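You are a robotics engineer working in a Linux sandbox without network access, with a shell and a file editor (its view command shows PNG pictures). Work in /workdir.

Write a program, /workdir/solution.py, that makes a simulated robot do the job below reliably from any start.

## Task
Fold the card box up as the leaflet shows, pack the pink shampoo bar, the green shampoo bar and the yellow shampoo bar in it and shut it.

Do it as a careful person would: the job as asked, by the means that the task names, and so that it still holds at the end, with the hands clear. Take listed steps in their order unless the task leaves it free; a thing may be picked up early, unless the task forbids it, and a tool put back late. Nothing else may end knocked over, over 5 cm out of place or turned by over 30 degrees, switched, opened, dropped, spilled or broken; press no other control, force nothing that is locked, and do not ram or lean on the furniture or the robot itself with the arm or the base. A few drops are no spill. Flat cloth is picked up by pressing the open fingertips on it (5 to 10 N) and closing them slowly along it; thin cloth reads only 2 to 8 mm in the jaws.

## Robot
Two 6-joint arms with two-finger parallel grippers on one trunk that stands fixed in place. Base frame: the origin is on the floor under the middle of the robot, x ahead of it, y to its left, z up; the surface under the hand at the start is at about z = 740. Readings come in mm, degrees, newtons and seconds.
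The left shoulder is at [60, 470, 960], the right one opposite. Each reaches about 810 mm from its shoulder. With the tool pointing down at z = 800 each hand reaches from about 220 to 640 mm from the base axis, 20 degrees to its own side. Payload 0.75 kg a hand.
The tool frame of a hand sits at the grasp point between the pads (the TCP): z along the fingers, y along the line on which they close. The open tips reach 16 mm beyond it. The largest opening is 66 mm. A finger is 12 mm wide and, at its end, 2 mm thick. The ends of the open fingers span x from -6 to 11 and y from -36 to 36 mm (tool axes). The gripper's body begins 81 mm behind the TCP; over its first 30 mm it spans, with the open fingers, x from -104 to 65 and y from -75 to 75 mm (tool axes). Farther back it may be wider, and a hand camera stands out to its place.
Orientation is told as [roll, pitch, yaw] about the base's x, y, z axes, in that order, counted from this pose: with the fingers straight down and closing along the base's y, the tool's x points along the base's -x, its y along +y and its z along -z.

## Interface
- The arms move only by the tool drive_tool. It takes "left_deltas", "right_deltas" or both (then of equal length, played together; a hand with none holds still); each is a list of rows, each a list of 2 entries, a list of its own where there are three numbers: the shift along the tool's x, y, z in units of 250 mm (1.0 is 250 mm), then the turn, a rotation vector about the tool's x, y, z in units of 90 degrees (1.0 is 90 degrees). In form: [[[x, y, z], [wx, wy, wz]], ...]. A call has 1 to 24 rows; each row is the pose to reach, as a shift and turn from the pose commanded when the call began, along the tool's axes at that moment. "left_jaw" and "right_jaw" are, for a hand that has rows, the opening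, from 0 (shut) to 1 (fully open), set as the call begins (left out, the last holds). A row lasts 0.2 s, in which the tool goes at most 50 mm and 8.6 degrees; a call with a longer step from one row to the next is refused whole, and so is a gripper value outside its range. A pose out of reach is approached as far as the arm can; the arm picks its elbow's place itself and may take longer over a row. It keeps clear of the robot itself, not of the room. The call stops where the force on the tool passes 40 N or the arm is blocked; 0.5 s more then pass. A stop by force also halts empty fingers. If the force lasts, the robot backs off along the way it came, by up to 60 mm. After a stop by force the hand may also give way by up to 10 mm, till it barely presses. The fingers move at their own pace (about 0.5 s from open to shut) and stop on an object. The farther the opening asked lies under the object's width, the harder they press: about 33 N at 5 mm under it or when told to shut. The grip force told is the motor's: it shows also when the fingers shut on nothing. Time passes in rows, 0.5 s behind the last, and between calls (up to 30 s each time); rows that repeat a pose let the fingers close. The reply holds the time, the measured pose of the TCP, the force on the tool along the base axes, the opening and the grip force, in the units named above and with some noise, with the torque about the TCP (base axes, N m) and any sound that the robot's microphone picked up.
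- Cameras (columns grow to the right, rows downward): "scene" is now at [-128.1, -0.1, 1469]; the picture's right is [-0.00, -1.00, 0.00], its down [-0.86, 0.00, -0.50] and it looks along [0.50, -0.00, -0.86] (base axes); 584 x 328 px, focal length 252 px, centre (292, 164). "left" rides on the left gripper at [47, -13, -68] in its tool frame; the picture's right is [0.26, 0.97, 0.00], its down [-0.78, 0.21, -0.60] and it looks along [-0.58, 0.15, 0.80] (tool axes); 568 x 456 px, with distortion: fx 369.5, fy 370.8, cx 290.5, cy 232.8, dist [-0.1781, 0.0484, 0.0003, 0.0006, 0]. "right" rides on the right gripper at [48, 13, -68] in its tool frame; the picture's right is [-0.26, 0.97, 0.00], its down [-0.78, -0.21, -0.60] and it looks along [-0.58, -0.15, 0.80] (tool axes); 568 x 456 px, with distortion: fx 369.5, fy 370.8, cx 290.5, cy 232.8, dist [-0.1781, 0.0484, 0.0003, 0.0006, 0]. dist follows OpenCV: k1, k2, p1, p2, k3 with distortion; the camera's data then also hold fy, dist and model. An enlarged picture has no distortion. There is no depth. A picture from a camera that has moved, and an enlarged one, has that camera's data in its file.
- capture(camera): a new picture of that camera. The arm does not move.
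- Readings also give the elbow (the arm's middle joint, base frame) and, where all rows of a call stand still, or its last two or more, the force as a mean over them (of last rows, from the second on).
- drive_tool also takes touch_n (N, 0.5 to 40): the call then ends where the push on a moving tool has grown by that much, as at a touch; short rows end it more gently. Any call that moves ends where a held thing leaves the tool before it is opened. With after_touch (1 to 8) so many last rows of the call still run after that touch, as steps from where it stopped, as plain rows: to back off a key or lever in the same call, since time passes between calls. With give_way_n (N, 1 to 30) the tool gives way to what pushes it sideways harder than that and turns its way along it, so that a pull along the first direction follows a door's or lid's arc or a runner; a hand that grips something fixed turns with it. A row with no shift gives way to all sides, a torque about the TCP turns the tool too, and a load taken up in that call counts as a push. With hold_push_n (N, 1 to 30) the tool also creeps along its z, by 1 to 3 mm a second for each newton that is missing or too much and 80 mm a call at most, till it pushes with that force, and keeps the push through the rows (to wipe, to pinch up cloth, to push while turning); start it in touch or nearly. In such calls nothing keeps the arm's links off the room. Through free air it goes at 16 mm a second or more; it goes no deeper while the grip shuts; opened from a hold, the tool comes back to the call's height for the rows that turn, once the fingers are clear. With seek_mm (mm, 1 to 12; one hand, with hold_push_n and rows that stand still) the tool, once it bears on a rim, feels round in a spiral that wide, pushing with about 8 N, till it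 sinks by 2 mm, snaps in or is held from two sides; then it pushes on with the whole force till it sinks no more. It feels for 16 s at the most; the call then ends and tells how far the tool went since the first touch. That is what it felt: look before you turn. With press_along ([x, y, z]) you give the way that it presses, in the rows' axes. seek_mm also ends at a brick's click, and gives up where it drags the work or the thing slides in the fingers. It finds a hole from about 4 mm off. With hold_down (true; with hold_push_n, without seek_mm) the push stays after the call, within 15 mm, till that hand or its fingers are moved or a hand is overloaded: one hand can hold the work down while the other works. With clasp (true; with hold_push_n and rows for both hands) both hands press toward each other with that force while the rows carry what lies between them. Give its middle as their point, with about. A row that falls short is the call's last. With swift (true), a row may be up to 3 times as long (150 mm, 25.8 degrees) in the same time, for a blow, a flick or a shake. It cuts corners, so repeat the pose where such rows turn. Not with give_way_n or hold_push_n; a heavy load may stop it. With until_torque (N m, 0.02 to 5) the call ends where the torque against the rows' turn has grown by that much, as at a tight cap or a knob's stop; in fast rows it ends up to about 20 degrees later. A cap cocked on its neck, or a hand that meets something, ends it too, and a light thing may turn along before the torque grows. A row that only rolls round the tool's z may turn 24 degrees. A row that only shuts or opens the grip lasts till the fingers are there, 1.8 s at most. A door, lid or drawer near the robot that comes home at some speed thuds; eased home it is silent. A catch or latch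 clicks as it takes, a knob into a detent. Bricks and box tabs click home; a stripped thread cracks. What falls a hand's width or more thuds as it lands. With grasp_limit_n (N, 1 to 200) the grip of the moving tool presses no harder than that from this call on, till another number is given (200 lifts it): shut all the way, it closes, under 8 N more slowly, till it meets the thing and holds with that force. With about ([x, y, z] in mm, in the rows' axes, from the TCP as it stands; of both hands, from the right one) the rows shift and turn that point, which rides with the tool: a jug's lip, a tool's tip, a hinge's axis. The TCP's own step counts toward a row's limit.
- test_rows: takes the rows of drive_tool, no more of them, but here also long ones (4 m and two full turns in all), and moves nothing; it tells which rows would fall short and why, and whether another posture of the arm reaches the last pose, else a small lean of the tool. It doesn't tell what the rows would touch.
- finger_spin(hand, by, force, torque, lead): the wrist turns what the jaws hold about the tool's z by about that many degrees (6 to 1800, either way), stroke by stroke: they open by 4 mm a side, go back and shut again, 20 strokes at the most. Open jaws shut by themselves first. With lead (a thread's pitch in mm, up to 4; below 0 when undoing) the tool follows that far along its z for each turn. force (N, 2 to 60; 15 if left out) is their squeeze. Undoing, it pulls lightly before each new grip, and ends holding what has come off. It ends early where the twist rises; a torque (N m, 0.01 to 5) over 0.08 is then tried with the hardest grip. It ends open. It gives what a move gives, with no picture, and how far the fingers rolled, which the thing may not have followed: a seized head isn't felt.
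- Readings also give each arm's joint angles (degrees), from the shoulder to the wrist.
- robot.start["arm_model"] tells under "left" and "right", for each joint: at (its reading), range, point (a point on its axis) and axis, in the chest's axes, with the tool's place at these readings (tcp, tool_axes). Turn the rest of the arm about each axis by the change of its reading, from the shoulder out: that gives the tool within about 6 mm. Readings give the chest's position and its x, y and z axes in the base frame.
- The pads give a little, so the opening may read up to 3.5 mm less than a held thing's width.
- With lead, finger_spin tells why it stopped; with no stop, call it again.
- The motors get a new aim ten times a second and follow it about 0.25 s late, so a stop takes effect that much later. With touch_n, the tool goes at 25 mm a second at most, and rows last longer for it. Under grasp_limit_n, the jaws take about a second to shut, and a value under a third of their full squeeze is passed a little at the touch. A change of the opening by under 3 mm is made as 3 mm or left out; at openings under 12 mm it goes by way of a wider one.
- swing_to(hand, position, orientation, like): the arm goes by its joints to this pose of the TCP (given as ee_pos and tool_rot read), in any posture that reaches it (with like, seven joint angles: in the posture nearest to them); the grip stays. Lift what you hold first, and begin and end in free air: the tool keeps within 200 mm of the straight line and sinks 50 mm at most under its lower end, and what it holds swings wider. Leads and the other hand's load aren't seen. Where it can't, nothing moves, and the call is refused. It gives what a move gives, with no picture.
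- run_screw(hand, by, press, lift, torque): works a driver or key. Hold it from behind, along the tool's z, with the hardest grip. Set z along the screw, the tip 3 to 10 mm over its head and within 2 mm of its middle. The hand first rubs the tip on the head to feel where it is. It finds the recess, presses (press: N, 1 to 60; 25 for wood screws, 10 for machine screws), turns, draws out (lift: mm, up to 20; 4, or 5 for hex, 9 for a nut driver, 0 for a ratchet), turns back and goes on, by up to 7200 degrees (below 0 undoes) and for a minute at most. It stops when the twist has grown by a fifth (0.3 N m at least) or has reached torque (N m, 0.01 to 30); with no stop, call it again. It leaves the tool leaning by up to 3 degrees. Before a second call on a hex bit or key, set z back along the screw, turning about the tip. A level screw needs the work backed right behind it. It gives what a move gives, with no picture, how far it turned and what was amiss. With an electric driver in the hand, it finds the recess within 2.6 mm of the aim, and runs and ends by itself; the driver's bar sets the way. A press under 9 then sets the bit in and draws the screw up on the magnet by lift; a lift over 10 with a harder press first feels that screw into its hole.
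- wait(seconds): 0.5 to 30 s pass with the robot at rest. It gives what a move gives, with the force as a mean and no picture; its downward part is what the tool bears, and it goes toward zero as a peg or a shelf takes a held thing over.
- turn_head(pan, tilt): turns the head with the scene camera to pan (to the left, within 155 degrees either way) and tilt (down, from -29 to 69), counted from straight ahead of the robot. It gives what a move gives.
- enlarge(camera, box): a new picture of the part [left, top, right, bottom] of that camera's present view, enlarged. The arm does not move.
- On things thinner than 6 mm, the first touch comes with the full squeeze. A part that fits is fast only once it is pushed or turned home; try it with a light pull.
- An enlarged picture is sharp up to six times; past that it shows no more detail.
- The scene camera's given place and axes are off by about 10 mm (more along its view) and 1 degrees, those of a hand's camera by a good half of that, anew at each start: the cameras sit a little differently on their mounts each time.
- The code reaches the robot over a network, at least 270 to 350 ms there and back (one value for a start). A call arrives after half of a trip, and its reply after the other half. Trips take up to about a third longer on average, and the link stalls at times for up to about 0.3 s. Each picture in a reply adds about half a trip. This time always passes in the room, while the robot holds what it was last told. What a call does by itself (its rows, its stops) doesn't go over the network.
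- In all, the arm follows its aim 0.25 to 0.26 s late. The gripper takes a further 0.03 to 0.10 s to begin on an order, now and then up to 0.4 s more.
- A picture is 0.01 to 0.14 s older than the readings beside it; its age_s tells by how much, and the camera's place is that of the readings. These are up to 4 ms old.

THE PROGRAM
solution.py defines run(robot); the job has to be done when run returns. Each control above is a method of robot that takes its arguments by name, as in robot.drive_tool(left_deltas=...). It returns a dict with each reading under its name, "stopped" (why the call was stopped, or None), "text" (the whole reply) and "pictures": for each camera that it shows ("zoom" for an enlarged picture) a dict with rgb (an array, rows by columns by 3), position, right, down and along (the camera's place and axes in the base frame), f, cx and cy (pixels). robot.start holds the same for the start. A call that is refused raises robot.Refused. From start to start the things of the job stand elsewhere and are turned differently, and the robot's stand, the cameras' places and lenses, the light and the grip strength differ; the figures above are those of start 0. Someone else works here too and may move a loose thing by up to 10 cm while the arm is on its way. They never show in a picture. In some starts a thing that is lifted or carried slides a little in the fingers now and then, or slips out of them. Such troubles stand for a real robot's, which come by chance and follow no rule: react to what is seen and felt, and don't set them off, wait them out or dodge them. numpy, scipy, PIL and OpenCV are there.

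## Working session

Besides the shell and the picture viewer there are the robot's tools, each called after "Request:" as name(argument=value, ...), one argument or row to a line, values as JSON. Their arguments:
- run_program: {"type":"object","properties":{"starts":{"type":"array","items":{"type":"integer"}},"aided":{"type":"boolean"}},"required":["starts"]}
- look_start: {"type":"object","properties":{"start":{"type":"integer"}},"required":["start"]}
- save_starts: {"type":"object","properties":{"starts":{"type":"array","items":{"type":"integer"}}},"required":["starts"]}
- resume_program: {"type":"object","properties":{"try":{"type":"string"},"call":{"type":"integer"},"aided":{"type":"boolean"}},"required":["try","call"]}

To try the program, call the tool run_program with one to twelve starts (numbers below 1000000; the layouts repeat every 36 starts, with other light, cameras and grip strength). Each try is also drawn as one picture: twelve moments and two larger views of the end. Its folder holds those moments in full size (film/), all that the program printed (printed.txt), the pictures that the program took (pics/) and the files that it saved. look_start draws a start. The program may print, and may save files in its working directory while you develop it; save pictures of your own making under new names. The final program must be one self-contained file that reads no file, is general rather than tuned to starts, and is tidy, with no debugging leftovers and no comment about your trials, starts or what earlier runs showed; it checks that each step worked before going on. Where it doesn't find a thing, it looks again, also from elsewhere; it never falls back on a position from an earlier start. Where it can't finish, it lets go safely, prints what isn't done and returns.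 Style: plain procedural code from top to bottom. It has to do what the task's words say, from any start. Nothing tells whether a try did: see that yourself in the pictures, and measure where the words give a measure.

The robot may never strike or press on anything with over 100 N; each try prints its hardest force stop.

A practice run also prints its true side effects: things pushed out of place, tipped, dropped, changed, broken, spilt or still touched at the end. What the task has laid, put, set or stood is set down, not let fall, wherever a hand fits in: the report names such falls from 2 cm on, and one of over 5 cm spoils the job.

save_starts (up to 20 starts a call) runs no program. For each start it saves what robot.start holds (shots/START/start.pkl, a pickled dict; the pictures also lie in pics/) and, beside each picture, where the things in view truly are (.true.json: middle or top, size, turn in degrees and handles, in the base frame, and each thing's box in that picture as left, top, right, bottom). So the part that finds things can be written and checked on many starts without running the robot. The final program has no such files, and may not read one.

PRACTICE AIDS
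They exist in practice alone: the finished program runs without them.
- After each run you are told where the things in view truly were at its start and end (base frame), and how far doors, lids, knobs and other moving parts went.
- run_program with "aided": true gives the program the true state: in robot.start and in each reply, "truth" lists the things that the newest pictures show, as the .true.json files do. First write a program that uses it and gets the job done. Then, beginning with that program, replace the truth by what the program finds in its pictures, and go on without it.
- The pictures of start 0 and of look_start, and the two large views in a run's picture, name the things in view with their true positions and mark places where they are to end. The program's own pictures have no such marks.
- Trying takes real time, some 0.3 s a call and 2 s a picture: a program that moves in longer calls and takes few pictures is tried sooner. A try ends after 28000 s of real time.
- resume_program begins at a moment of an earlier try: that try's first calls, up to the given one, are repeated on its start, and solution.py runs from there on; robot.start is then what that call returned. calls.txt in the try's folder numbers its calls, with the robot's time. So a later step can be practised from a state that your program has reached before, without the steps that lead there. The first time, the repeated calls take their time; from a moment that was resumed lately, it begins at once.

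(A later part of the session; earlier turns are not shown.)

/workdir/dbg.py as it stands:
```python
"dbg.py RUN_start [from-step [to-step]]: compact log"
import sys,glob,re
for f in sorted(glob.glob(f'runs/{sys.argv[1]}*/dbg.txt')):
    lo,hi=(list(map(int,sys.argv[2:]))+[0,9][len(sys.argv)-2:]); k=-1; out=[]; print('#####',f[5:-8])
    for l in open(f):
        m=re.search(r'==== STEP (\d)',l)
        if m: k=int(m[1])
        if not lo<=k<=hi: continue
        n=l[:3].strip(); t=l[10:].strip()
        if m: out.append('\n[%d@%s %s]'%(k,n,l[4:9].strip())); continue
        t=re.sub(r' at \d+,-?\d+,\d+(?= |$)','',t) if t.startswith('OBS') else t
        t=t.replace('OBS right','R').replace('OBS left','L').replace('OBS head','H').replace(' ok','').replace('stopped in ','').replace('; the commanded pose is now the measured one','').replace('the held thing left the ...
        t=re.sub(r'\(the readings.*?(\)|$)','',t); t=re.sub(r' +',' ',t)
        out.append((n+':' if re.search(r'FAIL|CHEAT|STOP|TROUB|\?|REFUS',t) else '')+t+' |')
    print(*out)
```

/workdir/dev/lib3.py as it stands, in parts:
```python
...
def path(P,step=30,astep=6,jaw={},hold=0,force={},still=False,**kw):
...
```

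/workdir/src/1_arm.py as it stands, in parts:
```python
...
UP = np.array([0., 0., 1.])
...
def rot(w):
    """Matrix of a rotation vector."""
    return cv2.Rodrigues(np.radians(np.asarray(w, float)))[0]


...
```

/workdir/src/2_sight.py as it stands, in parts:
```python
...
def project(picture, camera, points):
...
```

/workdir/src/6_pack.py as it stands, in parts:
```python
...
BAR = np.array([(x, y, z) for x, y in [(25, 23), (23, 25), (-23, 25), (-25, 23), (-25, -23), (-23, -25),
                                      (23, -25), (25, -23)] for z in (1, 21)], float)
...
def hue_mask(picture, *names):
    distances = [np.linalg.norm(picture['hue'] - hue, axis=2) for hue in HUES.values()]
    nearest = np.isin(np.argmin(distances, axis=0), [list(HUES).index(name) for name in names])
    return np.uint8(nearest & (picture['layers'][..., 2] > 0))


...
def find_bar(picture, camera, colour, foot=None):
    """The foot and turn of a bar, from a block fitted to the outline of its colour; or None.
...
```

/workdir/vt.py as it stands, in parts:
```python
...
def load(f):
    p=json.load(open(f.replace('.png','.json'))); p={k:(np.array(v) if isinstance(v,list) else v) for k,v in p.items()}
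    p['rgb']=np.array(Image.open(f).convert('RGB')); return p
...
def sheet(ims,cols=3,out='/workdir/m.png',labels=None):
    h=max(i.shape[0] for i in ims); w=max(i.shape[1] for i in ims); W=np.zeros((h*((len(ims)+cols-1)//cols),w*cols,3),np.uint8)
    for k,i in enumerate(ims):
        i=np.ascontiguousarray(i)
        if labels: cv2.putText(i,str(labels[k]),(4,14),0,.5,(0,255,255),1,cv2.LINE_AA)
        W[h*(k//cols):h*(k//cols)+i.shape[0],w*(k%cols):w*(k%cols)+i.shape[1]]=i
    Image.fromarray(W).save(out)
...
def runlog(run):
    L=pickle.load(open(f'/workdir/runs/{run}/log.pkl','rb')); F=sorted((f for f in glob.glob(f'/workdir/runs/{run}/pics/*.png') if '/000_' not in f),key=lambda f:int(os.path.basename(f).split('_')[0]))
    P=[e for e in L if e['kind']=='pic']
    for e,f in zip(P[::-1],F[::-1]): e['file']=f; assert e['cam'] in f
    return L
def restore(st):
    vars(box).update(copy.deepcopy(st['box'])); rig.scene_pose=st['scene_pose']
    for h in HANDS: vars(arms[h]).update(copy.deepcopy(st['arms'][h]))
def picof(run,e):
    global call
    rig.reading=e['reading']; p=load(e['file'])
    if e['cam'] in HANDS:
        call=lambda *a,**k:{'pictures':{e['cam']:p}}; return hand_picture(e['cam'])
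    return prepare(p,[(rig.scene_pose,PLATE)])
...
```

```bash
cd /workdir; export OMP_NUM_THREADS=1 OPENBLAS_NUM_THREADS=1; cat vt.py; cat v1.py; grep -n "BAR left" runs/083_start12/dbg.txt | head -6; ls runs/083_start12/pics | tail -5
```

```text
"dev helpers: load the source parts into one namespace, load pictures, draw fits"
import json,pickle,glob,sys,time,os,re
import numpy as np
from PIL import Image
_src=''.join(open(f).read() for f in sorted(glob.glob('/workdir/src/[0-9]_*.py')))
exec(compile(_src,'src','exec'),globals())
warnings.simplefilter('ignore'); np.set_printoptions(precision=1,suppress=True,linewidth=200)
def load(f):
    p=json.load(open(f.replace('.png','.json'))); p={k:(np.array(v) if isinstance(v,list) else v) for k,v in p.items()}
    p['rgb']=np.array(Image.open(f).convert('RGB')); return p
def draw(p,fit=None,eye=None,angle=None,k=1):
    im=cv2.resize(p['rgb'],None,fx=k,fy=k,interpolation=cv2.INTER_CUBIC); im=np.uint8(np.clip(im*(190/np.percentile(im,97)),0,255))
    m=fit.marks if fit else visible_marks(p,eye,angle,MARKS.kind>=0)
    for i,q in enumerate(m.pixel):
        c=(0,0,255) if not fit else (0,255,0) if m.index[i] in fit.matched else (255,0,0) if m.index[i] in fit.shown else (0,120,255)
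        cv2.circle(im,(int((q[0]+.5)*k*16-8),int((q[1]+.5)*k*16-8)),16,c,-1,cv2.LINE_AA,4)
    return im
def sheet(ims,cols=3,out='/workdir/m.png',labels=None):
    h=max(i.shape[0] for i in ims); w=max(i.shape[1] for i in ims); W=np.zeros((h*((len(ims)+cols-1)//cols),w*cols,3),np.uint8)
    for k,i in enumerate(ims):
        i=np.ascontiguousarray(i)
        if labels: cv2.putText(i,str(labels[k]),(4,14),0,.5,(0,255,255),1,cv2.LINE_AA)
        W[h*(k//cols):h*(k//cols)+i.shape[0],w*(k%cols):w*(k%cols)+i.shape[1]]=i
    Image.fromarray(W).save(out)
TN={'front':'front wall','top':'wall top','inner':'inner wall','back':'back wall','lid':'lid','flap':'lid flap'}
for s,n in ((1,'right'),(-1,'left')):
    TN.update({('side',s):n+' side',('wing',s):n+' lid wing',('front ear',s):n+' front ear',('back ear',s):n+' back ear'})
import copy
def runlog(run):
    L=pickle.load(open(f'/workdir/runs/{run}/log.pkl','rb')); F=sorted((f for f in glob.glob(f'/workdir/runs/{run}/pics/*.png') if '/000_' not in f),key=lambda f:int(os.path.basename(f).split('_')[0]))
    P=[e for e in L if e['kind']=='pic']
    for e,f in zip(P[::-1],F[::-1]): e['file']=f; assert e['cam'] in f
    return L
def restore(st):
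    vars(box).update(copy.deepcopy(st['box'])); rig.scene_pose=st['scene_pose']
    for h in HANDS: vars(arms[h]).update(copy.deepcopy(st['arms'][h]))
def picof(run,e):
    global call
    rig.reading=e['reading']; p=load(e['file'])
    if e['cam'] in HANDS:
        call=lambda *a,**k:{'pictures':{e['cam']:p}}; return hand_picture(e['cam'])
    return prepare(p,[(rig.scene_pose,PLATE)])
def true_state(e):
    b=e['T']['card box']; return vec(*b['centre'][:2],TABLE),b['yaw'],{n:(e['T'].get(TN[n],{}).get('now',0) if n!='base' else 0) for n in NAMES}
def reobserve(run,e):
    "repeat an observation; returns picture, ok, last fit"
    global refine
    restore(e['state']); q=picof(run,e); fits=[]; r=refine
    def refine(*a,**k):
        f=r(*a,**k); fits.append(f); return f
    try: ok=observe(q,*e['observe'])
    finally: refine=r
    return q,ok,fits
"v1.py RUN:n ..: repeat observations (true angles for the sure creases) and draw the fits"
from vt import *
ims=[]; lab=[]
for a in sys.argv[1:]:
    r,n=a.split(':'); run=os.path.basename(glob.glob(f'runs/{r}*')[0]); e=[e for e in runlog(run) if e['kind']=='pic' and e['n']==int(n)][0]
    if 'card box' in e['T']:
        st=e['state']['box']; ang=true_state(e)[2]
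        st['angle'].update({n:ang[n] for n in NAMES[1:] if TN[n] in e['fresh'] and not any(n in o for o in st['unsure'])})
    q,ok,fits=reobserve(run,e); f=fits[-1]
    ims.append(draw(q,f) if f else q['rgb']); lab.append('%s %s q%.2f'%(a,ok,f.quality if f else 0))
sheet(ims,3,labels=lab)
131:715 1566s BAR left yellow at 342,197,748 e1.3 off [-5. -3.  0.] 0 tilt 0
132:718 1569s BAR left yellow at 342,198,748 e0.8 off [-4. -1.  0.] 0 tilt 0
134:725 1581s BAR left yellow
141:740 1608s BAR left green at 441,217,748 e3.0 off [5. 2. 0.] -1 tilt 0
142:743 1612s BAR left green at 432,214,748 e0.6 off [-4. -0.  0.] -0 tilt 0
147:753 1632s BAR left green at 440,216,748 e2.8 off [4. 2. 0.] -0 tilt 0
966_zoom.png
968_left.json
968_left.png
994_zoom.json
994_zoom.png
```

```bash
cd /workdir; export OMP_NUM_THREADS=1 OPENBLAS_NUM_THREADS=1; cat > b1.py <<'E'
"b1.py RUN:n ..: repeat bar searches and draw"
import vt
from vt import *
ims=[]; lab=[]
for a in sys.argv[1:]:
    r,n=a.split(':'); run=os.path.basename(glob.glob(f'runs/{r}*')[0]); e=[e for e in runlog(run) if e['kind']=='pic' and e['n']==int(n)][0]
    restore(e['state']); vars(job).update(e['state']['job']); q=picof(run,e)
    im=np.uint8(np.clip(q['rgb']*(190/np.percentile(q['rgb'],97)),0,255)); s=a
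    for camera,colour,foot in e['find']:
        m=hue_mask(q,colour); cs,_=cv2.findContours(m,cv2.RETR_LIST,cv2.CHAIN_APPROX_NONE); cv2.drawContours(im,cs,-1,(0,0,255),1)
        cs,_=cv2.findContours(np.uint8(q['layers'][...,2]>0),cv2.RETR_LIST,cv2.CHAIN_APPROX_NONE); cv2.drawContours(im,cs,-1,(255,255,0),1)
        b=find_bar(q,camera,colour,foot)
        if b:
            cv2.polylines(im,[cv2.convexHull(np.int32(project(q,camera,b.p+BAR@rot(UP*b.yaw).T)))],True,(255,0,0),1); s+=' e%.1f'%b.error
    ims.append(im); lab.append(s)
sheet(ims,3,labels=lab)
E
grep -n "BAR left" runs/083_start{0,22}/dbg.txt | cut -c 1-130; python3 b1.py 083_start12:740 083_start12:743 083_start12:725 083_start12:715 083_start12:718 083_start12:729 2>&1 | tail -3; grep -n "BAR head yellow at 290" runs/083_start12/dbg.txt
```

```text
runs/083_start0/dbg.txt:133:716 1570s BAR left yellow at 414,256,748 e1.2 off [-2. -2.  0.] 0 tilt 0
runs/083_start0/dbg.txt:134:719 1574s BAR left yellow at 413,256,748 e0.9 off [-4. -2.  0.] 0 tilt 0
runs/083_start0/dbg.txt:136:726 1586s BAR left yellow
runs/083_start0/dbg.txt:143:741 1614s BAR left green at 495,217,748 e0.8 off [-3. -3.  0.] -0 tilt 0
runs/083_start0/dbg.txt:144:744 1618s BAR left green at 494,217,748 e0.8 off [-5. -2.  0.] 1 tilt 0
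runs/083_start0/dbg.txt:146:751 1629s BAR left green at 336,-63,768 e0.7 off [-7.  0. -0.] 1 tilt 1
runs/083_start0/dbg.txt:153:766 1659s BAR left pink at 577,178,748 e1.0 off [-3. -3.  0.] 1 tilt 0
runs/083_start0/dbg.txt:154:769 1663s BAR left pink at 574,179,749 e1.2 off [-5. -3.  2.] 1 tilt 0
runs/083_start0/dbg.txt:156:776 1674s BAR left pink at 392,-62,769 e1.1 off [-8. -1.  2.] 1 tilt 1
runs/083_start22/dbg.txt:122:658 1413s BAR left yellow at 409,288,748 e1.1 off [5. 2. 0.] 1 tilt 0
runs/083_start22/dbg.txt:123:661 1417s BAR left yellow at 409,289,748 e0.8 off [5. 3. 0.] 2 tilt 0
runs/083_start22/dbg.txt:125:668 1428s BAR left yellow
runs/083_start22/dbg.txt:127:677 1448s BAR left yellow at 283,-61,743 e2.2 off [7. 1. 0.] 1 tilt 0
runs/083_start22/dbg.txt:133:686 1466s BAR left green at 426,201,748 e0.9 off [5. 2. 0.] 1 tilt 0
runs/083_start22/dbg.txt:134:689 1470s BAR left green at 426,201,748 e0.8 off [5. 3. 0.] 1 tilt 0
runs/083_start22/dbg.txt:136:696 1480s BAR left green at 336,-60,770 e2.2 off [ 3.  2. -3.] 0 tilt 1
runs/083_start22/dbg.txt:143:711 1508s BAR left pink at 449,110,748 e0.7 off [ 9. -0.  0.] 1 tilt 0
runs/083_start22/dbg.txt:144:714 1512s BAR left pink at 446,113,748 e0.6 off [7. 2. 0.] 2 tilt 0
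runs/083_start22/dbg.txt:146:721 1524s BAR left pink at 393,-57,773 e0.8 off [ 7.  3. -1.] 1 tilt 0
    r,n=a.split(':'); run=os.path.basename(glob.glob(f'runs/{r}*')[0]); e=[e for e in runlog(run) if e['kind']=='pic' and e['n']==int(n)][0]
                                                                          ~~~~~~~~~~~~~~~~~~~~~~~~~~~~~~~~~~~~~~~~~~~~~~~~~~~~~~~~~~~~~~~^^^
IndexError: list index out of range
135:732 1595s BAR head yellow at 290,-60,743 e3.1 off [-1. -1.  0.] 2 tilt 0
```

```bash
cd /workdir; export OMP_NUM_THREADS=1 OPENBLAS_NUM_THREADS=1; python3 b1.py 083_start12:740 083_start12:743 083_start12:725 083_start0:726 083_start22:677 083_start12:732 2>&1 | tail -3
```

```text
(no output)
```

View /workdir/m.png

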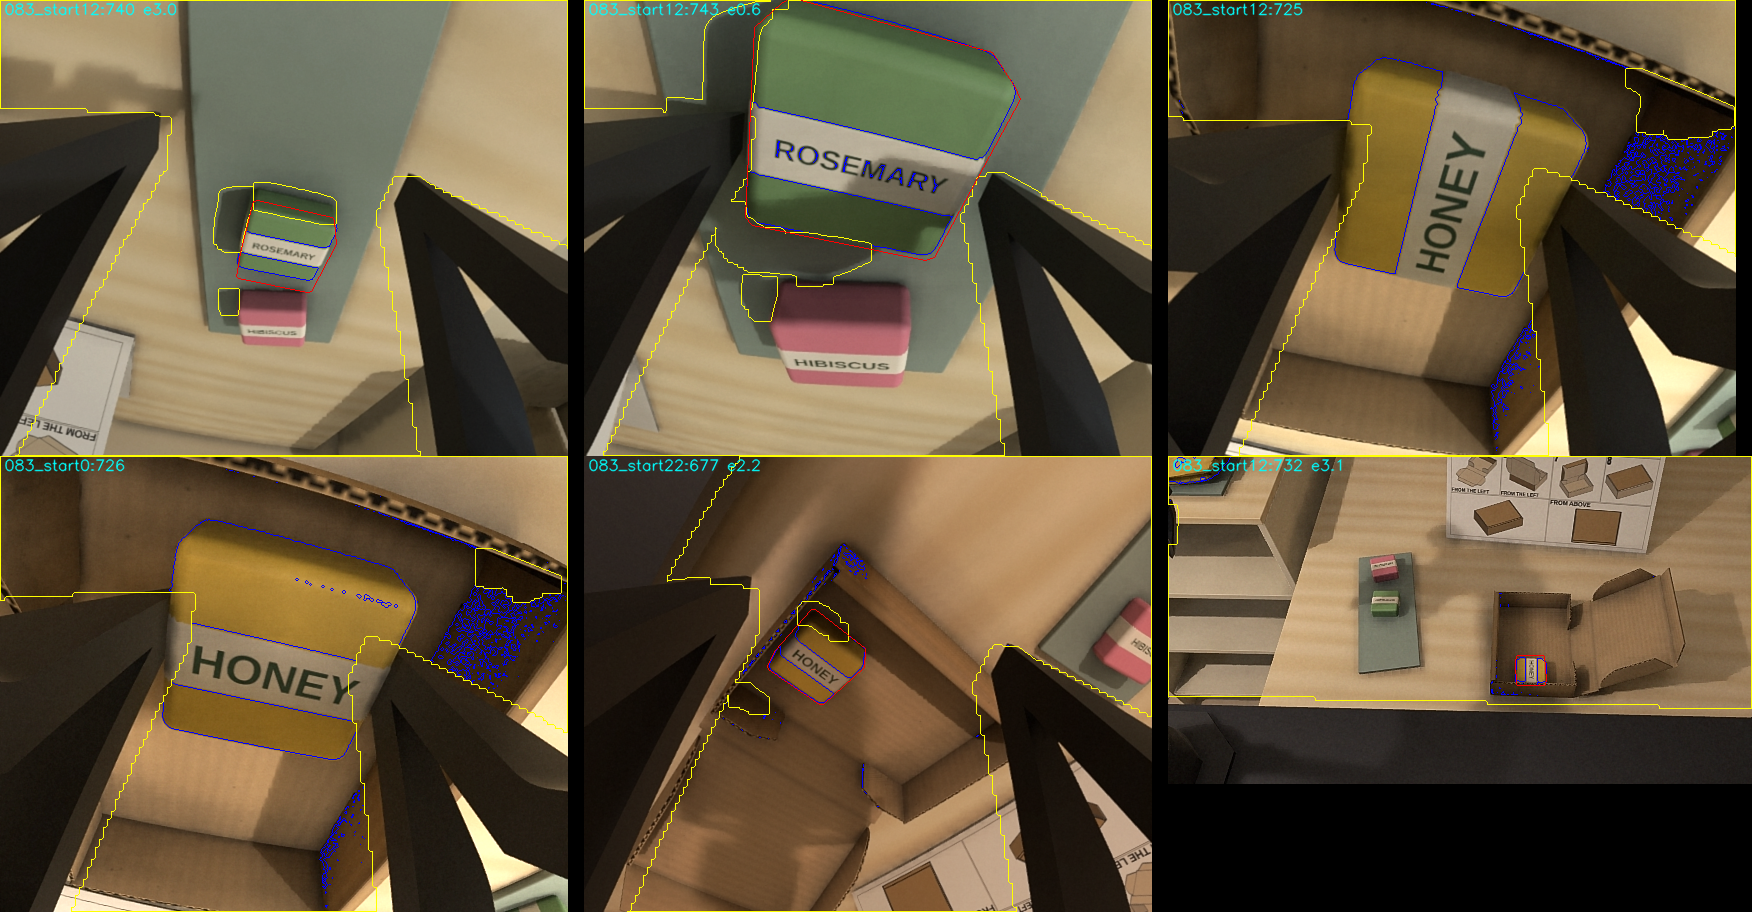

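```bash
cd /workdir; export OMP_NUM_THREADS=1 OPENBLAS_NUM_THREADS=1; cat > t14.py <<'E'
from vt import *
def get(a):
    r,n=a.split(':'); run=os.path.basename(glob.glob(f'runs/{r}*')[0]); e=[e for e in runlog(run) if e['kind']=='pic' and e['n']==int(n)][0]
    restore(e['state']); vars(job).update(e['state']['job']); return picof(run,e)
for a,pts in (('083_start12:725',[(490,170),(345,380),(220,150),(380,160),(240,75),(280,30),(250,330)]),('083_start0:726',[(490,170),(345,400),(250,130),(330,100),(250,270)]),('083_start22:677',[(265,105),(225,180),(240,160),(200,170)]),('083_start12:740',[(295,200),(290,225),(230,220)]),('083_start12:732',[(330,225),(353,215),(370,212)])):
    q=get(a); L=q['layers'][...,0]; b=np.percentile(L,80)
    print(a,'bright %.2f'%b)
    for x,y in pts:
        w=np.s_[y-3:y+4,x-3:x+4]; print('   ',(x,y),q['rgb'][w].mean((0,1)).round(),'hue %.2f %.2f sd %.2f %.2f light %.2f'%(*q['hue'][w].mean((0,1)),*q['hue'][w].std((0,1)),L[w].mean()-b))
E
python3 t14.py
```

```text
083_start12:725 bright 4.26
    (490, 170) [28. 19.  7.] hue 0.15 0.37 sd 0.01 0.04 light -1.25
    (345, 380) [47. 32. 14.] hue 0.15 0.34 sd 0.01 0.02 light -0.79
    (220, 150) [87. 69. 27.] hue 0.01 0.53 sd 0.00 0.01 light -0.18
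    (380, 160) [87. 71. 30.] hue -0.00 0.45 sd 0.00 0.01 light -0.15
    (240, 75) [63. 51. 19.] hue -0.00 0.54 sd 0.01 0.03 light -0.49
    (280, 30) [41. 32. 19.] hue 0.04 0.11 sd 0.01 0.01 light -0.76
    (250, 330) [117.  94.  65.] hue 0.01 0.01 sd 0.00 0.00 light 0.28
083_start0:726 bright 4.54
    (490, 170) [39. 24.  9.] hue 0.16 0.42 sd 0.01 0.04 light -1.32
    (345, 400) [71. 46. 21.] hue 0.14 0.31 sd 0.01 0.02 light -0.71
    (250, 130) [143. 109.  43.] hue 0.01 0.49 sd 0.00 0.01 light -0.01
    (330, 100) [69. 52. 20.] hue 0.02 0.46 sd 0.01 0.02 light -0.70
    (250, 270) [108.  79.  25.] hue 0.06 0.68 sd 0.01 0.02 light -0.37
083_start22:677 bright 4.87
    (265, 105) [77. 48. 22.] hue 0.20 0.36 sd 0.01 0.02 light -0.99
    (225, 180) [120.  83.  29.] hue 0.11 0.63 sd 0.00 0.01 light -0.61
    (240, 160) [35. 22. 10.] hue 0.16 0.37 sd 0.04 0.22 light -1.70
    (200, 170) [68. 47. 28.] hue 0.11 0.15 sd 0.04 0.08 light -1.04
083_start12:740 bright 4.97
    (295, 200) [48. 62. 41.] hue -0.34 0.13 sd 0.02 0.03 light -0.99
    (290, 225) [ 95. 118.  76.] hue -0.32 0.16 sd 0.00 0.01 light -0.38
    (230, 220) [53. 56. 45.] hue -0.15 -0.06 sd 0.01 0.01 light -0.96
083_start12:732 bright 4.82
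    (330, 225) [43. 31. 18.] hue 0.15 0.20 sd 0.04 0.07 light -1.32
    (353, 215) [121.  91.  35.] hue 0.10 0.61 sd 0.01 0.03 light -0.48
    (370, 212) [152. 119.  57.] hue 0.07 0.48 sd 0.04 0.22 light -0.18
```

```bash
cd /workdir; export OMP_NUM_THREADS=1 OPENBLAS_NUM_THREADS=1; python3 dbg.py 083 1 1
```

```text
##### 083_start0

[1@65 116s] > drag [ 340. -200. 740.] | H 9 -1 -0.1 | R 8 -0 -0.1 | R 9 -1 -0.2 s- 6/7 | R 8 -0 0.1 s- 21/22 | R 8 -1 0.2 s- 54/52 | 121:STOP row 2 (right hand): left | R 8 -1 -0.7 s- 86/86 f- -6/-6 b- -7/-6 | R 8 -1 -0.4 s- 88/87 f- -9/-8 b- -10/-9 | H 8 -2 -0.4 | > carry 180 [ 400. -220. 740.] | R 8 1 -0.3 | R 8 1 0.1 s+ 18/18 | R 9 1 -0.3 s+ 46/43 | 207:R 12 0 -0.2 s+ 100/87 f+ -13/-11? b+ -1/-12 CHEATs+ CHEATb+ | H 8 -0 -0.1 f+ -16/-11 | R 10 0 -0.1 |
##### 083_start12

[1@62 122s] R -5 -4 0.1 | R -4 -3 0.4 s+ 18/15 | R -5 -4 0.2 s+ 38/40 | R -5 -3 -0.0 s+ 84/83 f+ -2/-2 b+ -2/-2 | R -5 -3 -0.3 s+ 85/85 f+ -3/-3 b+ -3/-3 | H -5 -3 -0.3 | > carry 180 [ 380. -220. 740.] | > carry 437.3 [ 360.3 -199.9 740. ] | H -2 5 0.2 | > carry 180 [ 380. -220. 740.] | R 7 1 0.0 s+ 90/85 | R 8 0 -0.1 f+ 2/-3 s- 11/12 | 174:R 8 -0 0.2 f+ 4/-3 s- 34/37? CHEATf+ | 176:H 6 -0 0.3 s- 52/37? | 178:R 7 -0 0.5 s+ 89/84 s- 32/37? | R 5 1 0.3 s- 34/37 | R 8 -0 0.2 f+ 3/-3 | 196:R 8 0 -0.7 f+ 4/-3 s- 69/69 f- 0/nan b- -2/0 CHEATf+ | 202:STOP row 2 (right hand): left | 204:STOP row 2 (right hand): left | R 7 0 -0.7 s- 83/83 f- -2/-2 b- -4/-2 | R 7 0 -0.5 s+ 89/84 s- 89/88 f- -12/-12 b- -13/-12 |
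##### 083_start15

[1@60 110s] > drag [ 320. -140. 740.] | H -1 -4 0.6 | R -0 -5 0.7 | R -0 -5 1.0 s- 13/15 | R -1 -5 0.4 s- 30/33 | R -1 -4 0.5 s- 62/61 f- -2/0 b- -2/0 | 116:STOP row 2 (right hand): left | R -0 -4 0.5 s- 91/86 f- -10/-6 b- -7/-6 | H -2 -3 0.6 | > carry 180 [ 430. -220. 740.] | R 2 -4 0.2 | 155:R 2 -5 0.3 s+ 6/12? | H 0 -5 0.2 s+ 9/12 | R 2 -5 0.3 | R 1 -4 0.3 s+ 39/38 | 177:STOP row 2 (right hand): left | 189:R 1 -4 0.1 s+ 80/81 f+ -12/-1? b+ -1/-1 | H -1 -5 -0.2 f+ -3/-1 | R 1 -4 -0.1 s+ 86/81 | 196:STOP row 3 (right hand): force at 47 N  | 196:TROUBLE the right hand was stopped: row 3 (right hand): force at 47 N ['raise_sides:1174', 'raise_side:1154', 'fold_up:1149', 'stroke:1099', 'go:269', 'drive:1778', 'drive:265'] | > let_go | 
[1@202 429s]
##### 083_start22

[1@65 123s] > drag [ 340. -200. 740.] | H -8 -2 0.6 | R -8 -1 0.7 | R -6 -2 0.5 s- 6/7 | R -8 -1 0.3 s- 27/32 | R -9 -1 0.3 s- 62/60 | R -9 -1 0.1 s- 87/86 f- -10/-10 b- -10/-10 | H -9 -3 0.1 | > carry 170 [ 390. -220. 740.] | R -8 -1 0.0 | R -7 -1 0.8 s+ 17/17 | R -7 -1 0.7 s+ 44/41 | 184:R -4 -2 0.6 s+ 100/86 f+ 0/-10? b+ -1/-10 CHEATs+ CHEATb+ | H -9 -4 0.6 f+ -10/nan | R -7 -2 0.7 | 208:R -6 -1 -0.1 s+ 98/88 f+ -13/-12? b+ -1/-12 CHEATs+ CHEATb+ | H -9 -3 -0.0 f+ -11/nan | R -7 -1 -0.0 |
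```

```bash
cd /workdir; export OMP_NUM_THREADS=1 OPENBLAS_NUM_THREADS=1; grep -n "OBS right" runs/083_start12/dbg.txt | head -6 | cut -c 1-60; python3 mv.py 083_start12 94 132 s+ box | cut -c 1-100; python3 mv.py 083_start15 172 189 s+ box| cut -c 1-100
```

```text
6: 64  138s OBS right ok -5 -4 0.1 at 361,-182,336
7: 78  166s OBS right ok -4 -3 0.4 at 354,-180,335 s+ 18/15
8: 90  192s OBS right ok -5 -4 0.2 at 353,-180,335 s+ 38/40
9:108  226s OBS right ok -5 -3 -0.0 at 350,-180,335 s+ 84/83
10:127  260s OBS right ok -5 -3 -0.3 at 346,-179,335 s+ 85/8
16:149  316s OBS right ok 7 1 0.0 at 387,-217,180 s+ 90/85
94 r stroke:1102      tip   97   -0   4.1 err  -3  -0 -0.5 w 48.4 f  6 s+ 52 box 5 4 -0 t0
95 r stroke:1114      tip   81    0  12.9 err  -4  -0 -2.2 w 23.8 f  0 s+ 120 box 5 4 -0 t0
96 r stroke:1120      tip   79   -0  10.2 err  -1  -0 -0.2 w 15.1 f  1 s+ 135 box 5 4 -0 t0
97 r stroke:1120      tip   80    0  10.3 err   2  -0  1.8 w 10.1 f  9 s+ 140 box 5 4 -0 t0
98 r stroke:1120      tip   80    0  10.5 err   5   0  4.0 w  8.1 f 10 s+ 141 box 4 3 -0 t0
100 r stroke:1125      tip   81   -0  10.0 err   3  -0  1.9 w 12.2 f  1 s+ 136 box 4 3 -0 t0
101 r stroke:1125      tip   84   -1  12.4 err   2  -1  0.7 w 20.6 f  0 s+ 120 box 4 3 -0 t0
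102 r stroke:1125      tip   88   -1  16.5 err   2  -1  1.1 w 31.9 f  0 s+ 105 box 4 3 -0 t0
103 r stroke:1125      tip   91   -1  19.6 err   2  -0  0.6 w 42.0 f  0 s+ 90 box 4 3 -0 t0
104 r stroke:1125      tip   95   -1  23.4 err   2  -1  0.8 w 53.4 f  0 s+ 83 box 4 3 -0 t0
105 r stroke:1125      tip   99   -1  27.2 err   1  -1  0.9 w 64.1 f  0 s+ 83 box 4 3 -0 t0
106 r stroke:1126      tip  113   -0  70.0 err  -1  -0  0.0 w 66.1 f  0 s+ 83 box 2 3 -0 t0
107 r glance:851       tip    1 -120 160.4 err  -1   1  2.3 w 66.1 f  0 s+ 83 box 2 3 -0 t0
109 r stroke:1098      tip   87    1  70.2 err   1   1 -0.1 w 42.0 f  0 s+ 83 box 5 3 0 t0
110 r stroke:1099      tip   86   -0   9.3 err  -0  -0 -0.1 w 42.0 f  0 s+ 83 box 5 3 0 t0
111 r stroke:1100      tip   87    2   4.6 err   1   2  1.3 w 41.8 f  0 s+ 83 box 5 3 0 t0
112 r stroke:1102      tip   82    2   4.6 err  -1   2  0.1 w 31.3 f  7 s+ 92 box 5 3 0 t0
113 r stroke:1114      tip   75    2  14.9 err  -5   2 -2.2 w 29.6 f  0 s+ 120 box 4 4 0 t0
114 r stroke:1120      tip   73    2  12.0 err  -2   2 -0.4 w 20.0 f  0 s+ 136 box 4 4 0 t0
115 r stroke:1120      tip   73    2  11.9 err   0   2  1.4 w 15.1 f  8 s+ 141 box 4 4 0 t0
116 r stroke:1120      tip   74    2  12.0 err   3   2  3.5 w 12.5 f  8 s+ 143 box 4 4 0 t0
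117 r stroke:1120      tip   77    2  14.8 err   8   2  8.2 w  4.1 f 23 s+ 143 box 4 4 0 t0
119 r stroke:1125      tip   76    2  12.7 err   6   2  5.7 w  9.9 f  5 s+ 142 box 4 4 0 t0
120 r stroke:1125      tip   76    2  12.0 err   2   1  1.1 w 19.1 f  0 s+ 132 box 4 4 0 t0
121 r stroke:1125      tip   79    1  15.6 err   1   1  0.9 w 29.6 f  0 s+ 116 box 4 4 0 t0
122 r stroke:1125      tip   83    1  19.4 err   1   1  0.8 w 41.2 f  0 s+ 100 box 2 4 0 t0
123 r stroke:1125      tip   87    1  23.1 err   1   1  0.6 w 52.2 f  0 s+ 85 box 2 4 0 t0
124 r stroke:1125      tip   91    1  27.1 err   0   1  0.7 w 64.1 f  0 s+ 85 box 2 4 0 t0
125 r stroke:1126      tip  107    0  69.6 err  -0   0 -0.4 w 66.1 f  0 s+ 85 box 1 2 0 t0
126 r glance:851       tip    2 -120 159.0 err  -0   1  0.9 w 66.1 f  0 s+ 85 box 1 2 0 t0
128 r look:867         tip   95 -274 275.5 err  -2   1  1.5 w 66.1 f  0 s+ 85 box 5 3 0 t0
130 r carry:1030       tip  103   32  85.8 err  -0   2 -0.4 w 36.0 f  0 s+ 85 box 5 3 0 t0
131 r carry:1031       tip   98   31  25.5 err  -1   1  0.1 w 36.0 f  0 s+ 85 box 5 3 0 t0
132 r carry:1032       tip   98   31  25.0 err  -1   1 -0.5 w  2.0 f 25 s+ 85 box 5 3 0 t0
172 r stroke:1099      tip  101   -3  11.5 err  -2  -3  1.9 w 65.9 f  0 s+ 38 box -1 4 -0 t0
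173 r stroke:1100      tip  100   -3   4.9 err  -3  -3  1.3 w 65.9 f  0 s+ 38 box -1 4 -0 t0
174 r stroke:1102      tip   95   -2   5.0 err  -5  -2  0.0 w 50.0 f  5 s+ 57 box -0 5 -0 t0
175 r stroke:1114      tip   78   -3  14.1 err  -3  -3 -0.9 w 23.2 f  0 s+ 126 box -0 5 -0 t0
176 r stroke:1120      tip   79   -3  11.6 err   2  -2  1.0 w 14.6 f  6 s+ 138 box -0 5 -0 t0
178 r stroke:1120      tip   73   -3  11.5 err  -1  -3  3.0 w  8.9 f  8 s+ 140 box -9 5 -1 t0
179 r stroke:1120      tip   69   -3  10.6 err  -3  -3  4.2 w  6.5 f  6 s+ 139 box -17 6 -2 t0
181 r stroke:1125      tip   68   -3  10.2 err  -6  -3  2.3 w 11.1 f  1 s+ 131 box -18 6 -2 t0
182 r stroke:1125      tip   71   -3  13.4 err  -7  -3  1.9 w 21.3 f  0 s+ 114 box -19 6 -2 t0
183 r stroke:1125      tip   74   -4  16.8 err  -7  -3  1.6 w 32.4 f  0 s+ 99 box -20 5 -2 t0
184 r stroke:1125      tip   78   -4  20.1 err  -8  -3  1.3 w 42.4 f  0 s+ 83 box -20 5 -2 t0
185 r stroke:1125      tip   82   -4  23.7 err  -8  -3  1.2 w 54.3 f  0 s+ 81 box -20 5 -2 t0
186 r stroke:1125      tip   86   -4  27.4 err  -8  -4  1.1 w 65.1 f  0 s+ 81 box -20 5 -2 t0
187 r stroke:1126      tip  106   -3  74.5 err  -4  -3  4.5 w 65.9 f  0 s+ 81 box -20 5 -1 t0
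188 r glance:851       tip   60  120 163.0 err  -2  -1  4.9 w 65.9 f  0 s+ 81 box -20 5 -1 t0
```

```bash
cd /workdir; export OMP_NUM_THREADS=1 OPENBLAS_NUM_THREADS=1; cat > st.py <<'E'
"st.py RUN: true angles at the beginning of each step"
import pickle,glob,sys
TN={'F':'front wall','T':'wall top','I':'inner wall','B':'back wall','L':'lid','P':'lid flap'}
for s,n in (('+','right'),('-','left')): TN.update({'s'+s:n+' side','f'+s:n+' front ear','b'+s:n+' back ear','w'+s:n+' lid wing'})
print(' '*13,*['%4s'%k for k in TN])
for f in sorted(glob.glob(f'runs/{sys.argv[1]}*/log.pkl')):
    for e in pickle.load(open(f,'rb')):
        if e['kind']=='step' and e['k']>1 and (len(sys.argv)<3 or str(e['k']) in sys.argv[2]): print('%-8s %d %3d'%(f.split('/')[1][9:],e['k'],e['n']),*['%4.0f'%e['T'].get(n,{}).get('now',float('nan')) for n in TN.values()])
E
python3 st.py 083; python3 dbg.py 083 2 4
```

```text
                 F    T    I    B    L    P   s+   f+   b+   w+   s-   f-   b-   w-
0        2 211    0   -0   -0    0   -0    0   87  -11  -12    0   87   -8   -9    0
0        2 327    0   -0   -0    0   -0    0   88   87   90    0   84   84   91    0
0        3 334   -0   -0    0   -0    0    0   88   87   90    0   84   84   91    0
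0        4 407    0   66    1   -0    0    0   88   87   90    0   84   84   91    0
0        5 450   89   80   99    0   -0    0   89   90   90    0   89   90   91    0
0        6 674   89   81   98   -0    0   54   89   90   90   92   90   90   90   96
0        7 706   89   81   98   37   -1   50   89   90   90   92   91   90   90   96
0        8 784   89   81   98   37   -1   50   89   90   90   92   91   90   90   96
0        9 813   89   88   92   87   95   84   89   90   90   92   91   90   89   95
12       2 236    0   -0   -0   -0   -0   -0   84   -3   -3    0   88  -12  -12    0
12       3 291    0   -0    0   -0    0    0   85   88   90    0   84   87   92    0
12       4 413   -0   66    1   -0    0    0   85   88   90    0   84   87   91    0
12       5 455   89   81   98   -0    0    0   90   90   90    0   91   90   91    0
12       6 671   89   81   98   -0    0   55   89   90   90   92   91   90   91   93
12       7 705   89   84   96   36    1   50   89   90   90   92   92   90   91   93
12       7 815   89   84   96   36    1   50   89   90   90   92   92   90   91   93
12       8 899   89   84   96   36    1   50   89   90   90   92   92   90   91   93
12       9 928   89   90   89   87   95   84   89   90   89   92   92   90   90   93
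15       2 202    0   -0   -0    0   -0    0   81   -1   -1    0   85   -6   -6    0
15       3 281   -1    0    0   -0    0    0   82   88   90    0   86   87   91    0
15       4 374   -0   68    1   -0    0    0   82   88   90    0   86   87   91    0
15       4 417   61   65    0   -0   -0    0   67   97   90    0   70   97   91    0
15       9 441   95   70    6    0   -0    0   80  129   90    0   80  128   91    0
22       2 212    0    0   -0    0   -0    0   88  -12  -12    0   86  -10  -10    0
22       3 266    0   -0    0   -0    0    0   88   90   90    0   87   87   91    0
22       4 337    0   68    1   -0    0    0   88   89   90    0   87   87   91    0
22       5 382   89   80   99    0   -0    0   89   90   90    0   89   90   91    0
22       5 500   89   80   99   -0    0    0   89   90   89    1   89   90   91   95
22       6 616   89   80   99   -0    0   48   89   90   89   95   89   90   91   95
22       7 648   89   81   98   34    2   50   89   90   90   94   90   90   91   95
22       8 729   89   81   98   34    2   50   89   90   90   94   90   90   91   95
22       8 754   89   95   84   48   27   57   90   90   91   94   90   90   93   95
22       9 783   89   95   84   87   95   84   90   90   91   94   90   90   89   94
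##### 083_start0

[2@211 427s] H 8 -0 -0.0 | > carry 180 [ 370. -220. 740.] | H 7 -1 -1.0 | ('back ear', -1) 161 | ('front ear', -1) 156 | ('back ear', 1) 161 | ('front ear', 1) 156 | 262:H 8 -1 0.2 f+ 88/88? b+ 89/91 f- 85/84 b- 89/91 | 264:R 9 -1 0.2 s+ 93/88 f+ 104/88? | 266:R 8 1 0.4 f+ 56/88? f- 89/84 | 268:R 9 -1 -0.0 s+ 93/88 f+ 97/88? f- 89/84 | ('front ear', 1) 52.1 | 279:H 8 -1 -0.2 f+ 87/87? | 281:R 8 -1 -0.2 f+ 98/87? | 283:R 6 0 -0.2 f+ 56/87? f- 88/84 | 285:R 8 -1 -0.3 s+ 93/88 f+ 95/87? f- 88/84 | ('front ear', 1) 56.3 | 296:H 8 -1 -0.4 f+ 88/87? | 298:R 7 -1 -0.4 f+ 100/87? | 300:R 6 0 -0.4 f+ 56/87? f- 89/84 | 302:R 8 -1 -0.6 s+ 93/88 f+ 97/87? f- 89/84 | ('front ear', 1) 52.7 | 313:H 8 -1 -0.6 f+ 88/87? | 315:R 8 -1 -0.5 f+ 100/87? | 317:R 6 0 -0.5 f+ 56/87? f- 89/84 | 319:R 8 -1 -0.7 s+ 93/88 f+ 95/87? f- 89/84 | 320:TROUBLE the ears do not stand square ['fold_ears:1233'] | > let_go | 
[2@327 723s] 328:H 8 -1 -0.5 f+ 95/87 CHEATf+ | 
[3@334 742s] 336:R 8 -1 0.1 f- 91/84 CHEATf- | 349:R 8 -1 0.2 T 6/8? | 351:H 9 -1 -0.2 T 3/nan? | 354:R 8 -0 -0.2 T 7/nan? s+ 93/88 | 356:R 7 1 0.0 T 7/8? f- 90/84 | 358:R 9 -0 -0.3 T 8/nan? s+ 93/88 f- 90/84 | 361:R 8 -1 0.2 f- 91/84 CHEATf- | 372:R 7 -1 0.2 T 11/12? f- 91/84 CHEATf- | 374:H 8 -1 -0.0 T 7/nan? | 377:R 7 0 0.1 T 12/nan? s+ 93/88 f- 90/84 | 379:R 6 1 0.1 T 12/12? f- 90/84 | 381:R 8 -0 -0.1 T 13/nan? s+ 93/88 f- 90/84 | 384:R 7 -0 0.3 f- 91/84 CHEATf- | L 7 -1 0.0 | 400:H 7 -1 -0.8 T 68/nan? | 402:R 8 -1 -0.8 T 61/nan? s+ 93/88 | 404:R 5 -1 -0.9 T 65/nan? | 406:R 8 -1 -1.1 T 67/nan? s+ 93/88 | 
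[4@407 917s] H 7 -0 -0.8 | H 7 -0 -0.8 | > carry 180 [ 350. -100. 740.] | 417:R 5 1 -0.8 f- 91/84 CHEATf- | L 5 0 -0.9 | > stand_front_wall | > roll_over 7.5 | SOUND heard: click, click | H 7 -1 -0.3 F 89/nan T 82/nan I 97/nan |
##### 083_start12

[2@236 499s] H 5 -0 -0.5 | ('back ear', -1) 161 | ('front ear', -1) 156 | ('back ear', 1) 161 | ('front ear', 1) 156 | H 6 0 -0.4 f+ 89/88 b+ 89/90 f- 85/84 b- 90/92 | ('front ear', -1) 162.7 | H 6 0 -0.2 f- 87/87 | 
[3@291 651s] R 5 2 0.4 f- 92/87 | 307:R 4 1 -0.2 T 3/4? f- 93/87 | 309:H 6 0 -0.5 T -1/nan? | 311:R 6 0 -0.4 T 4/nan? s+ 90/85 f- 93/87 CHEATf- | 313:R 4 2 -0.6 T 3/4? | 315:R 8 1 -0.7 T 4/nan? s+ 90/85 | R 4 1 -0.3 | 332:R 4 1 -0.0 T 5/6? f- 93/87 CHEATf- | 334:H 5 -0 -0.3 T 1/nan? | 336:R 6 -0 -0.1 T 6/nan? s+ 90/85 | 338:R 4 1 -0.3 T 5/6? | 340:R 7 0 -0.3 T 6/nan? s+ 90/85 | R 4 1 -0.0 f- 93/87 | 355:R 4 1 0.2 T 7/9? f- 93/87 | 357:H 6 -0 0.0 T 3/nan? | 359:R 6 -0 0.2 T 8/nan? s+ 89/85 f- 93/87 CHEATf- | 361:R 4 2 0.0 T 8/9? | 363:R 8 0 -0.1 T 9/nan? s+ 90/85 | R 5 1 0.2 f- 93/87 | 378:R 4 0 -0.2 T 8/10? f- 93/87 CHEATf- | 380:H 5 -0 -0.4 T 5/nan? | 382:R 6 -0 -0.3 T 10/nan? s+ 89/85 | 384:R 4 1 -0.4 T 9/10? | 386:R 8 0 -0.5 T 11/nan? s+ 90/85 f+ 92/88 | R 4 1 -0.2 | L 4 -1 -0.2 s- 88/84 | 406:H 6 -0 -0.2 T 66/nan? | 408:R 7 -1 -0.1 T 61/nan? s+ 89/85 | 410:R 4 0 -0.4 T 65/nan? | 412:R 8 -0 -0.5 T 68/nan? s+ 89/85 | 
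[4@413 926s] H 6 -0 -0.2 | H 6 -0 -0.2 | > carry 180 [ 350. -100. 740.] | 423:R 4 1 -0.1 s+ 78/85 CHEATs+ | L 3 0 -0.2 | > stand_front_wall | > roll_over 6 | SOUND heard: click, click | H 5 1 0.1 F 88/nan T 82/nan I 97/nan |
##### 083_start15

[2@202 429s] 203:H -1 -5 -0.2 s+ 79/81 f+ -3/-1? b+ -1/-1 | R 1 -5 0.1 s+ 86/81 f+ -0/-1 | > carry 180 [ 370. -220. 740.] | H -1 -5 -0.2 s+ 86/81 | ('back ear', -1) 161 | ('front ear', -1) 156 | ('back ear', 1) 161 | ('front ear', 1) 156 | 254:H -1 -5 0.5 s+ 87/82 f+ 90/89? b+ 87/90 f- 88/87 b- 89/91 | 256:R 2 -6 0.5 s+ 87/82 f+ 104/89? | 258:R -2 -5 0.3 s+ 87/82 f+ 56/89? | R 2 -5 0.3 s+ 86/82 f+ 93/89 | ('front ear', 1) 61.9 | 271:H -1 -5 0.4 s+ 87/82 f+ 90/88? | 273:R 1 -5 0.5 f+ 100/88? | 275:R -2 -4 0.2 f+ 56/88? | R 1 -5 0.2 f+ 92/88 | 
[3@281 635s] R -1 -4 0.9 f- 92/87 | 296:R -0 -4 0.3 T 6/7? f- 92/87 | 298:H -0 -5 0.1 T 3/nan? f- 93/87 | 300:R 1 -5 0.2 T 6/nan? s+ 87/82 f- 93/87 | 302:R -1 -5 -0.1 T 6/7? s+ 87/82 f- 93/87 CHEATf- | 304:R FAIL -1 -5 -0.1 T 6/nan? s+ 87/82 | R -0 -4 0.2 f- 92/87 | 318:R -1 -4 0.7 T 10/11? f- 92/87 | 320:H -1 -5 0.5 T 5/nan? f- 92/87 | 322:R 0 -5 0.6 T 10/nan? s+ 86/82 f- 92/87 | 324:R -2 -4 0.4 T 8/11? s+ 86/82 f- 93/87 CHEATf- | 326:R FAIL -2 -4 0.4 T 8/nan? s+ 86/82 | R -1 -4 0.7 f- 92/87 | 340:R -0 -3 1.0 T 12/14? f- 92/87 | 342:H -1 -4 0.7 T 10/nan? f- 93/87 | 344:R 1 -5 0.9 T 13/nan? s+ 86/82 f- 93/87 | 346:R -1 -4 0.7 T 13/14? s+ 86/82 f- 94/87 CHEATf- | 348:R FAIL -1 -4 0.7 T 13/nan? s+ 86/82 | R -0 -3 1.0 f- 92/87 | L -1 -4 0.6 s- 91/86 f- 92/87 | 367:H -1 -5 -0.1 T 80/nan? | 369:R 1 -5 -0.0 T 66/nan? s+ 86/82 | 371:R -2 -5 -0.2 T 68/nan? s+ 86/82 | 373:R 0 -4 -0.9 T 55/nan? s+ 86/82 | 
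[4@374 853s] H -1 -4 -0.1 s+ 86/82 | H -1 -4 -0.1 | > carry 180 [ 350. -100. 740.] | R -0 -5 0.7 | 389:L -1 7 0.8 T 55/68 CHEATT | > stand_front_wall | > roll_over 14 | 406:TROUBLE the left hand does not reach [341. -47. 771.] ['roll_front:1362', 'g:1809', 'roll_over:1326', 'drive:1778', 'drive:244', 'plan_rows:229'] | > let_go | 
[4@417 941s] H 3 -4 0.8 F 63/nan T 65/nan I 4/nan | H 2 -4 0.6 b+ 86/90 | > carry 180 [ 350. -100. 740.] | 427:R 8 -5 0.8 s+ 81/67 f+ 86/97 b+ 85/90 f- 87/97 CHEATs+ CHEATf+ CHEATf- | L -1 -4 0.7 s+ 61/67 | > stand_front_wall | > roll_over 6 | 441:STOP row 4 (left hand): force at 40 N  | 441:TROUBLE the left hand was stopped: row 4 (left hand): force at 40 N ['roll_front:1362', 'g:1809', 'roll_over:1324', 'go:269', 'drive:1778', 'drive:265'] | END F 95 T 70 I 6 B 0 L -0 P 0 s+ 80 w+ 0 f+ 129 b+ 90 s- 80 w- 0 f- 128 b- 91 |
##### 083_start22

[2@212 435s] H -9 -3 -0.1 | > carry 180 [ 370. -220. 740.] | H -10 -2 -0.2 | ('back ear', -1) 161 | ('front ear', -1) 156 | ('back ear', 1) 161 | ('front ear', 1) 156 | H -10 -2 0.7 f+ 91/90 b+ 87/90 f- 87/87 b- 90/91 | 
[3@266 579s] R -10 -0 0.2 f- 92/87 | 281:R -10 -1 0.6 T 6/8? f- 92/87 | 283:H -9 -1 0.3 T 4/nan? | 285:R -7 1 0.6 T 5/nan? f- 92/87 | 287:R -10 0 0.6 T 6/8? f- 94/87 CHEATf- | 289:R -6 1 0.2 T 7/nan? s+ 93/88 f+ 95/90 s- 91/87 | R -10 -1 0.6 f- 92/87 | 303:R -10 -0 0.5 T 11/13? f- 92/87 | 305:H -9 -1 0.3 T 13/nan? | 307:R -7 1 0.6 T 11/nan? f- 92/87 | 309:R -10 1 0.5 T 11/13? f- 94/87 CHEATf- | 311:R FAIL -10 1 0.5 T 11/nan? | R -10 -0 0.6 f- 92/87 | L -9 -2 0.8 f- 92/87 | 330:H -9 -1 0.5 T 70/nan? | 332:R -8 1 0.6 T 58/nan? f- 92/87 | 334:R -10 0 0.6 T 67/nan? f- 93/87 CHEATf- | 336:R -6 2 0.2 T 73/nan? s+ 92/88 s- 91/87 | 
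[4@337 746s] H -9 -1 0.5 | H -9 -1 0.6 | > carry 180 [ 350. -100. 740.] | 347:R -10 1 0.3 f- 94/87 CHEATf- | L -9 0 0.2 T 73/68 | > stand_front_wall | > roll_over 10.5 | SOUND heard: click, click | H -9 -1 0.2 F 89/nan T 82/nan I 97/nan |
```

```bash
cd /workdir; export OMP_NUM_THREADS=1 OPENBLAS_NUM_THREADS=1; python3 mv.py 083_start12 293 378 T I F| grep -E "stroke:1(102|114)|feel" | cut -c 1-100; python3 mv.py 083_start22 268 303 T I F| grep -E "stroke:1(102|114)|feel" | cut -c 1-100;  python3 mv.py 083_start12 64 90 s+| grep -E "stroke:1(102|114)|feel" | cut -c 1-100
```

```text
295 r feel_level:1072  tip   -3 -146  15.8 err  -3  -4  5.6 w 65.8 f  0 F 0 T -0 I 0
296 r feel_level:1073  tip   -2 -144   6.0 err  -2  -2  1.8 w 65.5 f  0 F -0 T 0 I 0
297 r feel_level:1075  tip   -2 -145   4.4 err  -3  -2 -0.3 w 65.5 f  0 F -0 T 0 I 0
298 r feel_level:1079  tip   -2 -144   3.6 err  -2  -2  0.1 w 65.5 f  0 F -0 T 0 I 0
299 r stroke:1102      tip   -2 -139   3.8 err  -2  -2  0.1 w 55.4 f  7 F -0 T 1 I 0
300 r stroke:1114      tip   -1 -135  17.4 err  -1  -1  0.3 w 49.6 f  5 F -0 T 21 I 14
320 r feel_level:1072  tip   -4 -146  15.4 err  -3  -4  5.3 w 65.5 f  0 F -0 T 4 I -1
321 r feel_level:1073  tip   -2 -144   5.8 err  -2  -2  1.7 w 65.5 f  0 F -0 T 4 I -1
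322 r feel_level:1075  tip   -2 -144   4.2 err  -2  -2 -0.4 w 65.0 f  0 F -0 T 4 I -1
323 r feel_level:1079  tip   -2 -144   3.4 err  -2  -2 -0.0 w 65.2 f  0 F -0 T 4 I -1
324 r stroke:1102      tip   -1 -139   3.6 err  -1  -2  0.0 w 54.8 f  8 F -0 T 4 I -1
325 r stroke:1114      tip   -0 -134  16.7 err  -0  -1 -0.1 w 45.8 f  6 F -0 T 23 I 12
347 r stroke:1102      tip   -1 -136   5.0 err  -1  -2  0.1 w 58.9 f  7 F -0 T 7 I -1
348 r stroke:1114      tip   -1 -132  18.5 err  -1  -2  0.6 w 52.5 f  6 F -0 T 27 I 13
370 r stroke:1102      tip   -1 -135   4.9 err  -1  -2 -0.1 w 60.9 f  7 F -0 T 9 I -1
371 r stroke:1114      tip    1 -130  17.8 err   1  -1 -0.4 w 49.0 f  4 F -0 T 28 I 11
270 r feel_level:1072  tip   -0 -142  10.9 err  -0  -0  0.7 w 66.1 f  0 F 0 T -0 I 0
271 r feel_level:1073  tip    0 -141   5.2 err   0   1  1.0 w 65.8 f  0 F -0 T 1 I 0
272 r feel_level:1075  tip   -0 -141   4.6 err  -0   1  0.3 w 65.1 f  0 F -0 T 1 I 0
273 r feel_level:1079  tip    0 -141   3.3 err   0   1  0.1 w 65.8 f  0 F -0 T 1 I 0
274 r stroke:1102      tip    0 -137   3.6 err   0  -0  0.2 w 58.4 f  7 F -0 T 1 I 0
275 r stroke:1114      tip    1 -132  17.7 err   1  -1  0.5 w 53.5 f  6 F -0 T 23 I 14
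296 r stroke:1102      tip    3 -134   4.3 err   3  -0 -0.2 w 64.0 f  9 F -0 T 8 I -1
297 r stroke:1114      tip    3 -130  18.9 err   3  -3  0.5 w 57.7 f  6 F -0 T 32 I 14
66 r feel_level:1072  tip  119    0  10.6 err   0   0  0.5 w 66.1 f  0 s+ 0
67 r feel_level:1073  tip  118   -0   5.4 err  -0  -0  1.3 w 65.8 f  0 s+ 0
68 r feel_level:1075  tip  119   -0   3.8 err   0  -0 -0.6 w 65.2 f  0 s+ 0
69 r feel_level:1079  tip  118   -0   2.9 err  -0  -0 -0.1 w 65.8 f  0 s+ 0
70 r stroke:1102      tip  113   -0   3.2 err  -0  -0 -0.1 w 55.4 f  7 s+ 0
71 r stroke:1114      tip  109   -1  17.4 err   1  -1  0.6 w 50.5 f  6 s+ 38
82 r stroke:1102      tip  108    1   4.3 err   0   1 -0.4 w 61.2 f  7 s+ 15
83 r stroke:1114      tip   96    1  21.8 err   0   1  1.4 w 49.3 f  6 s+ 74
```

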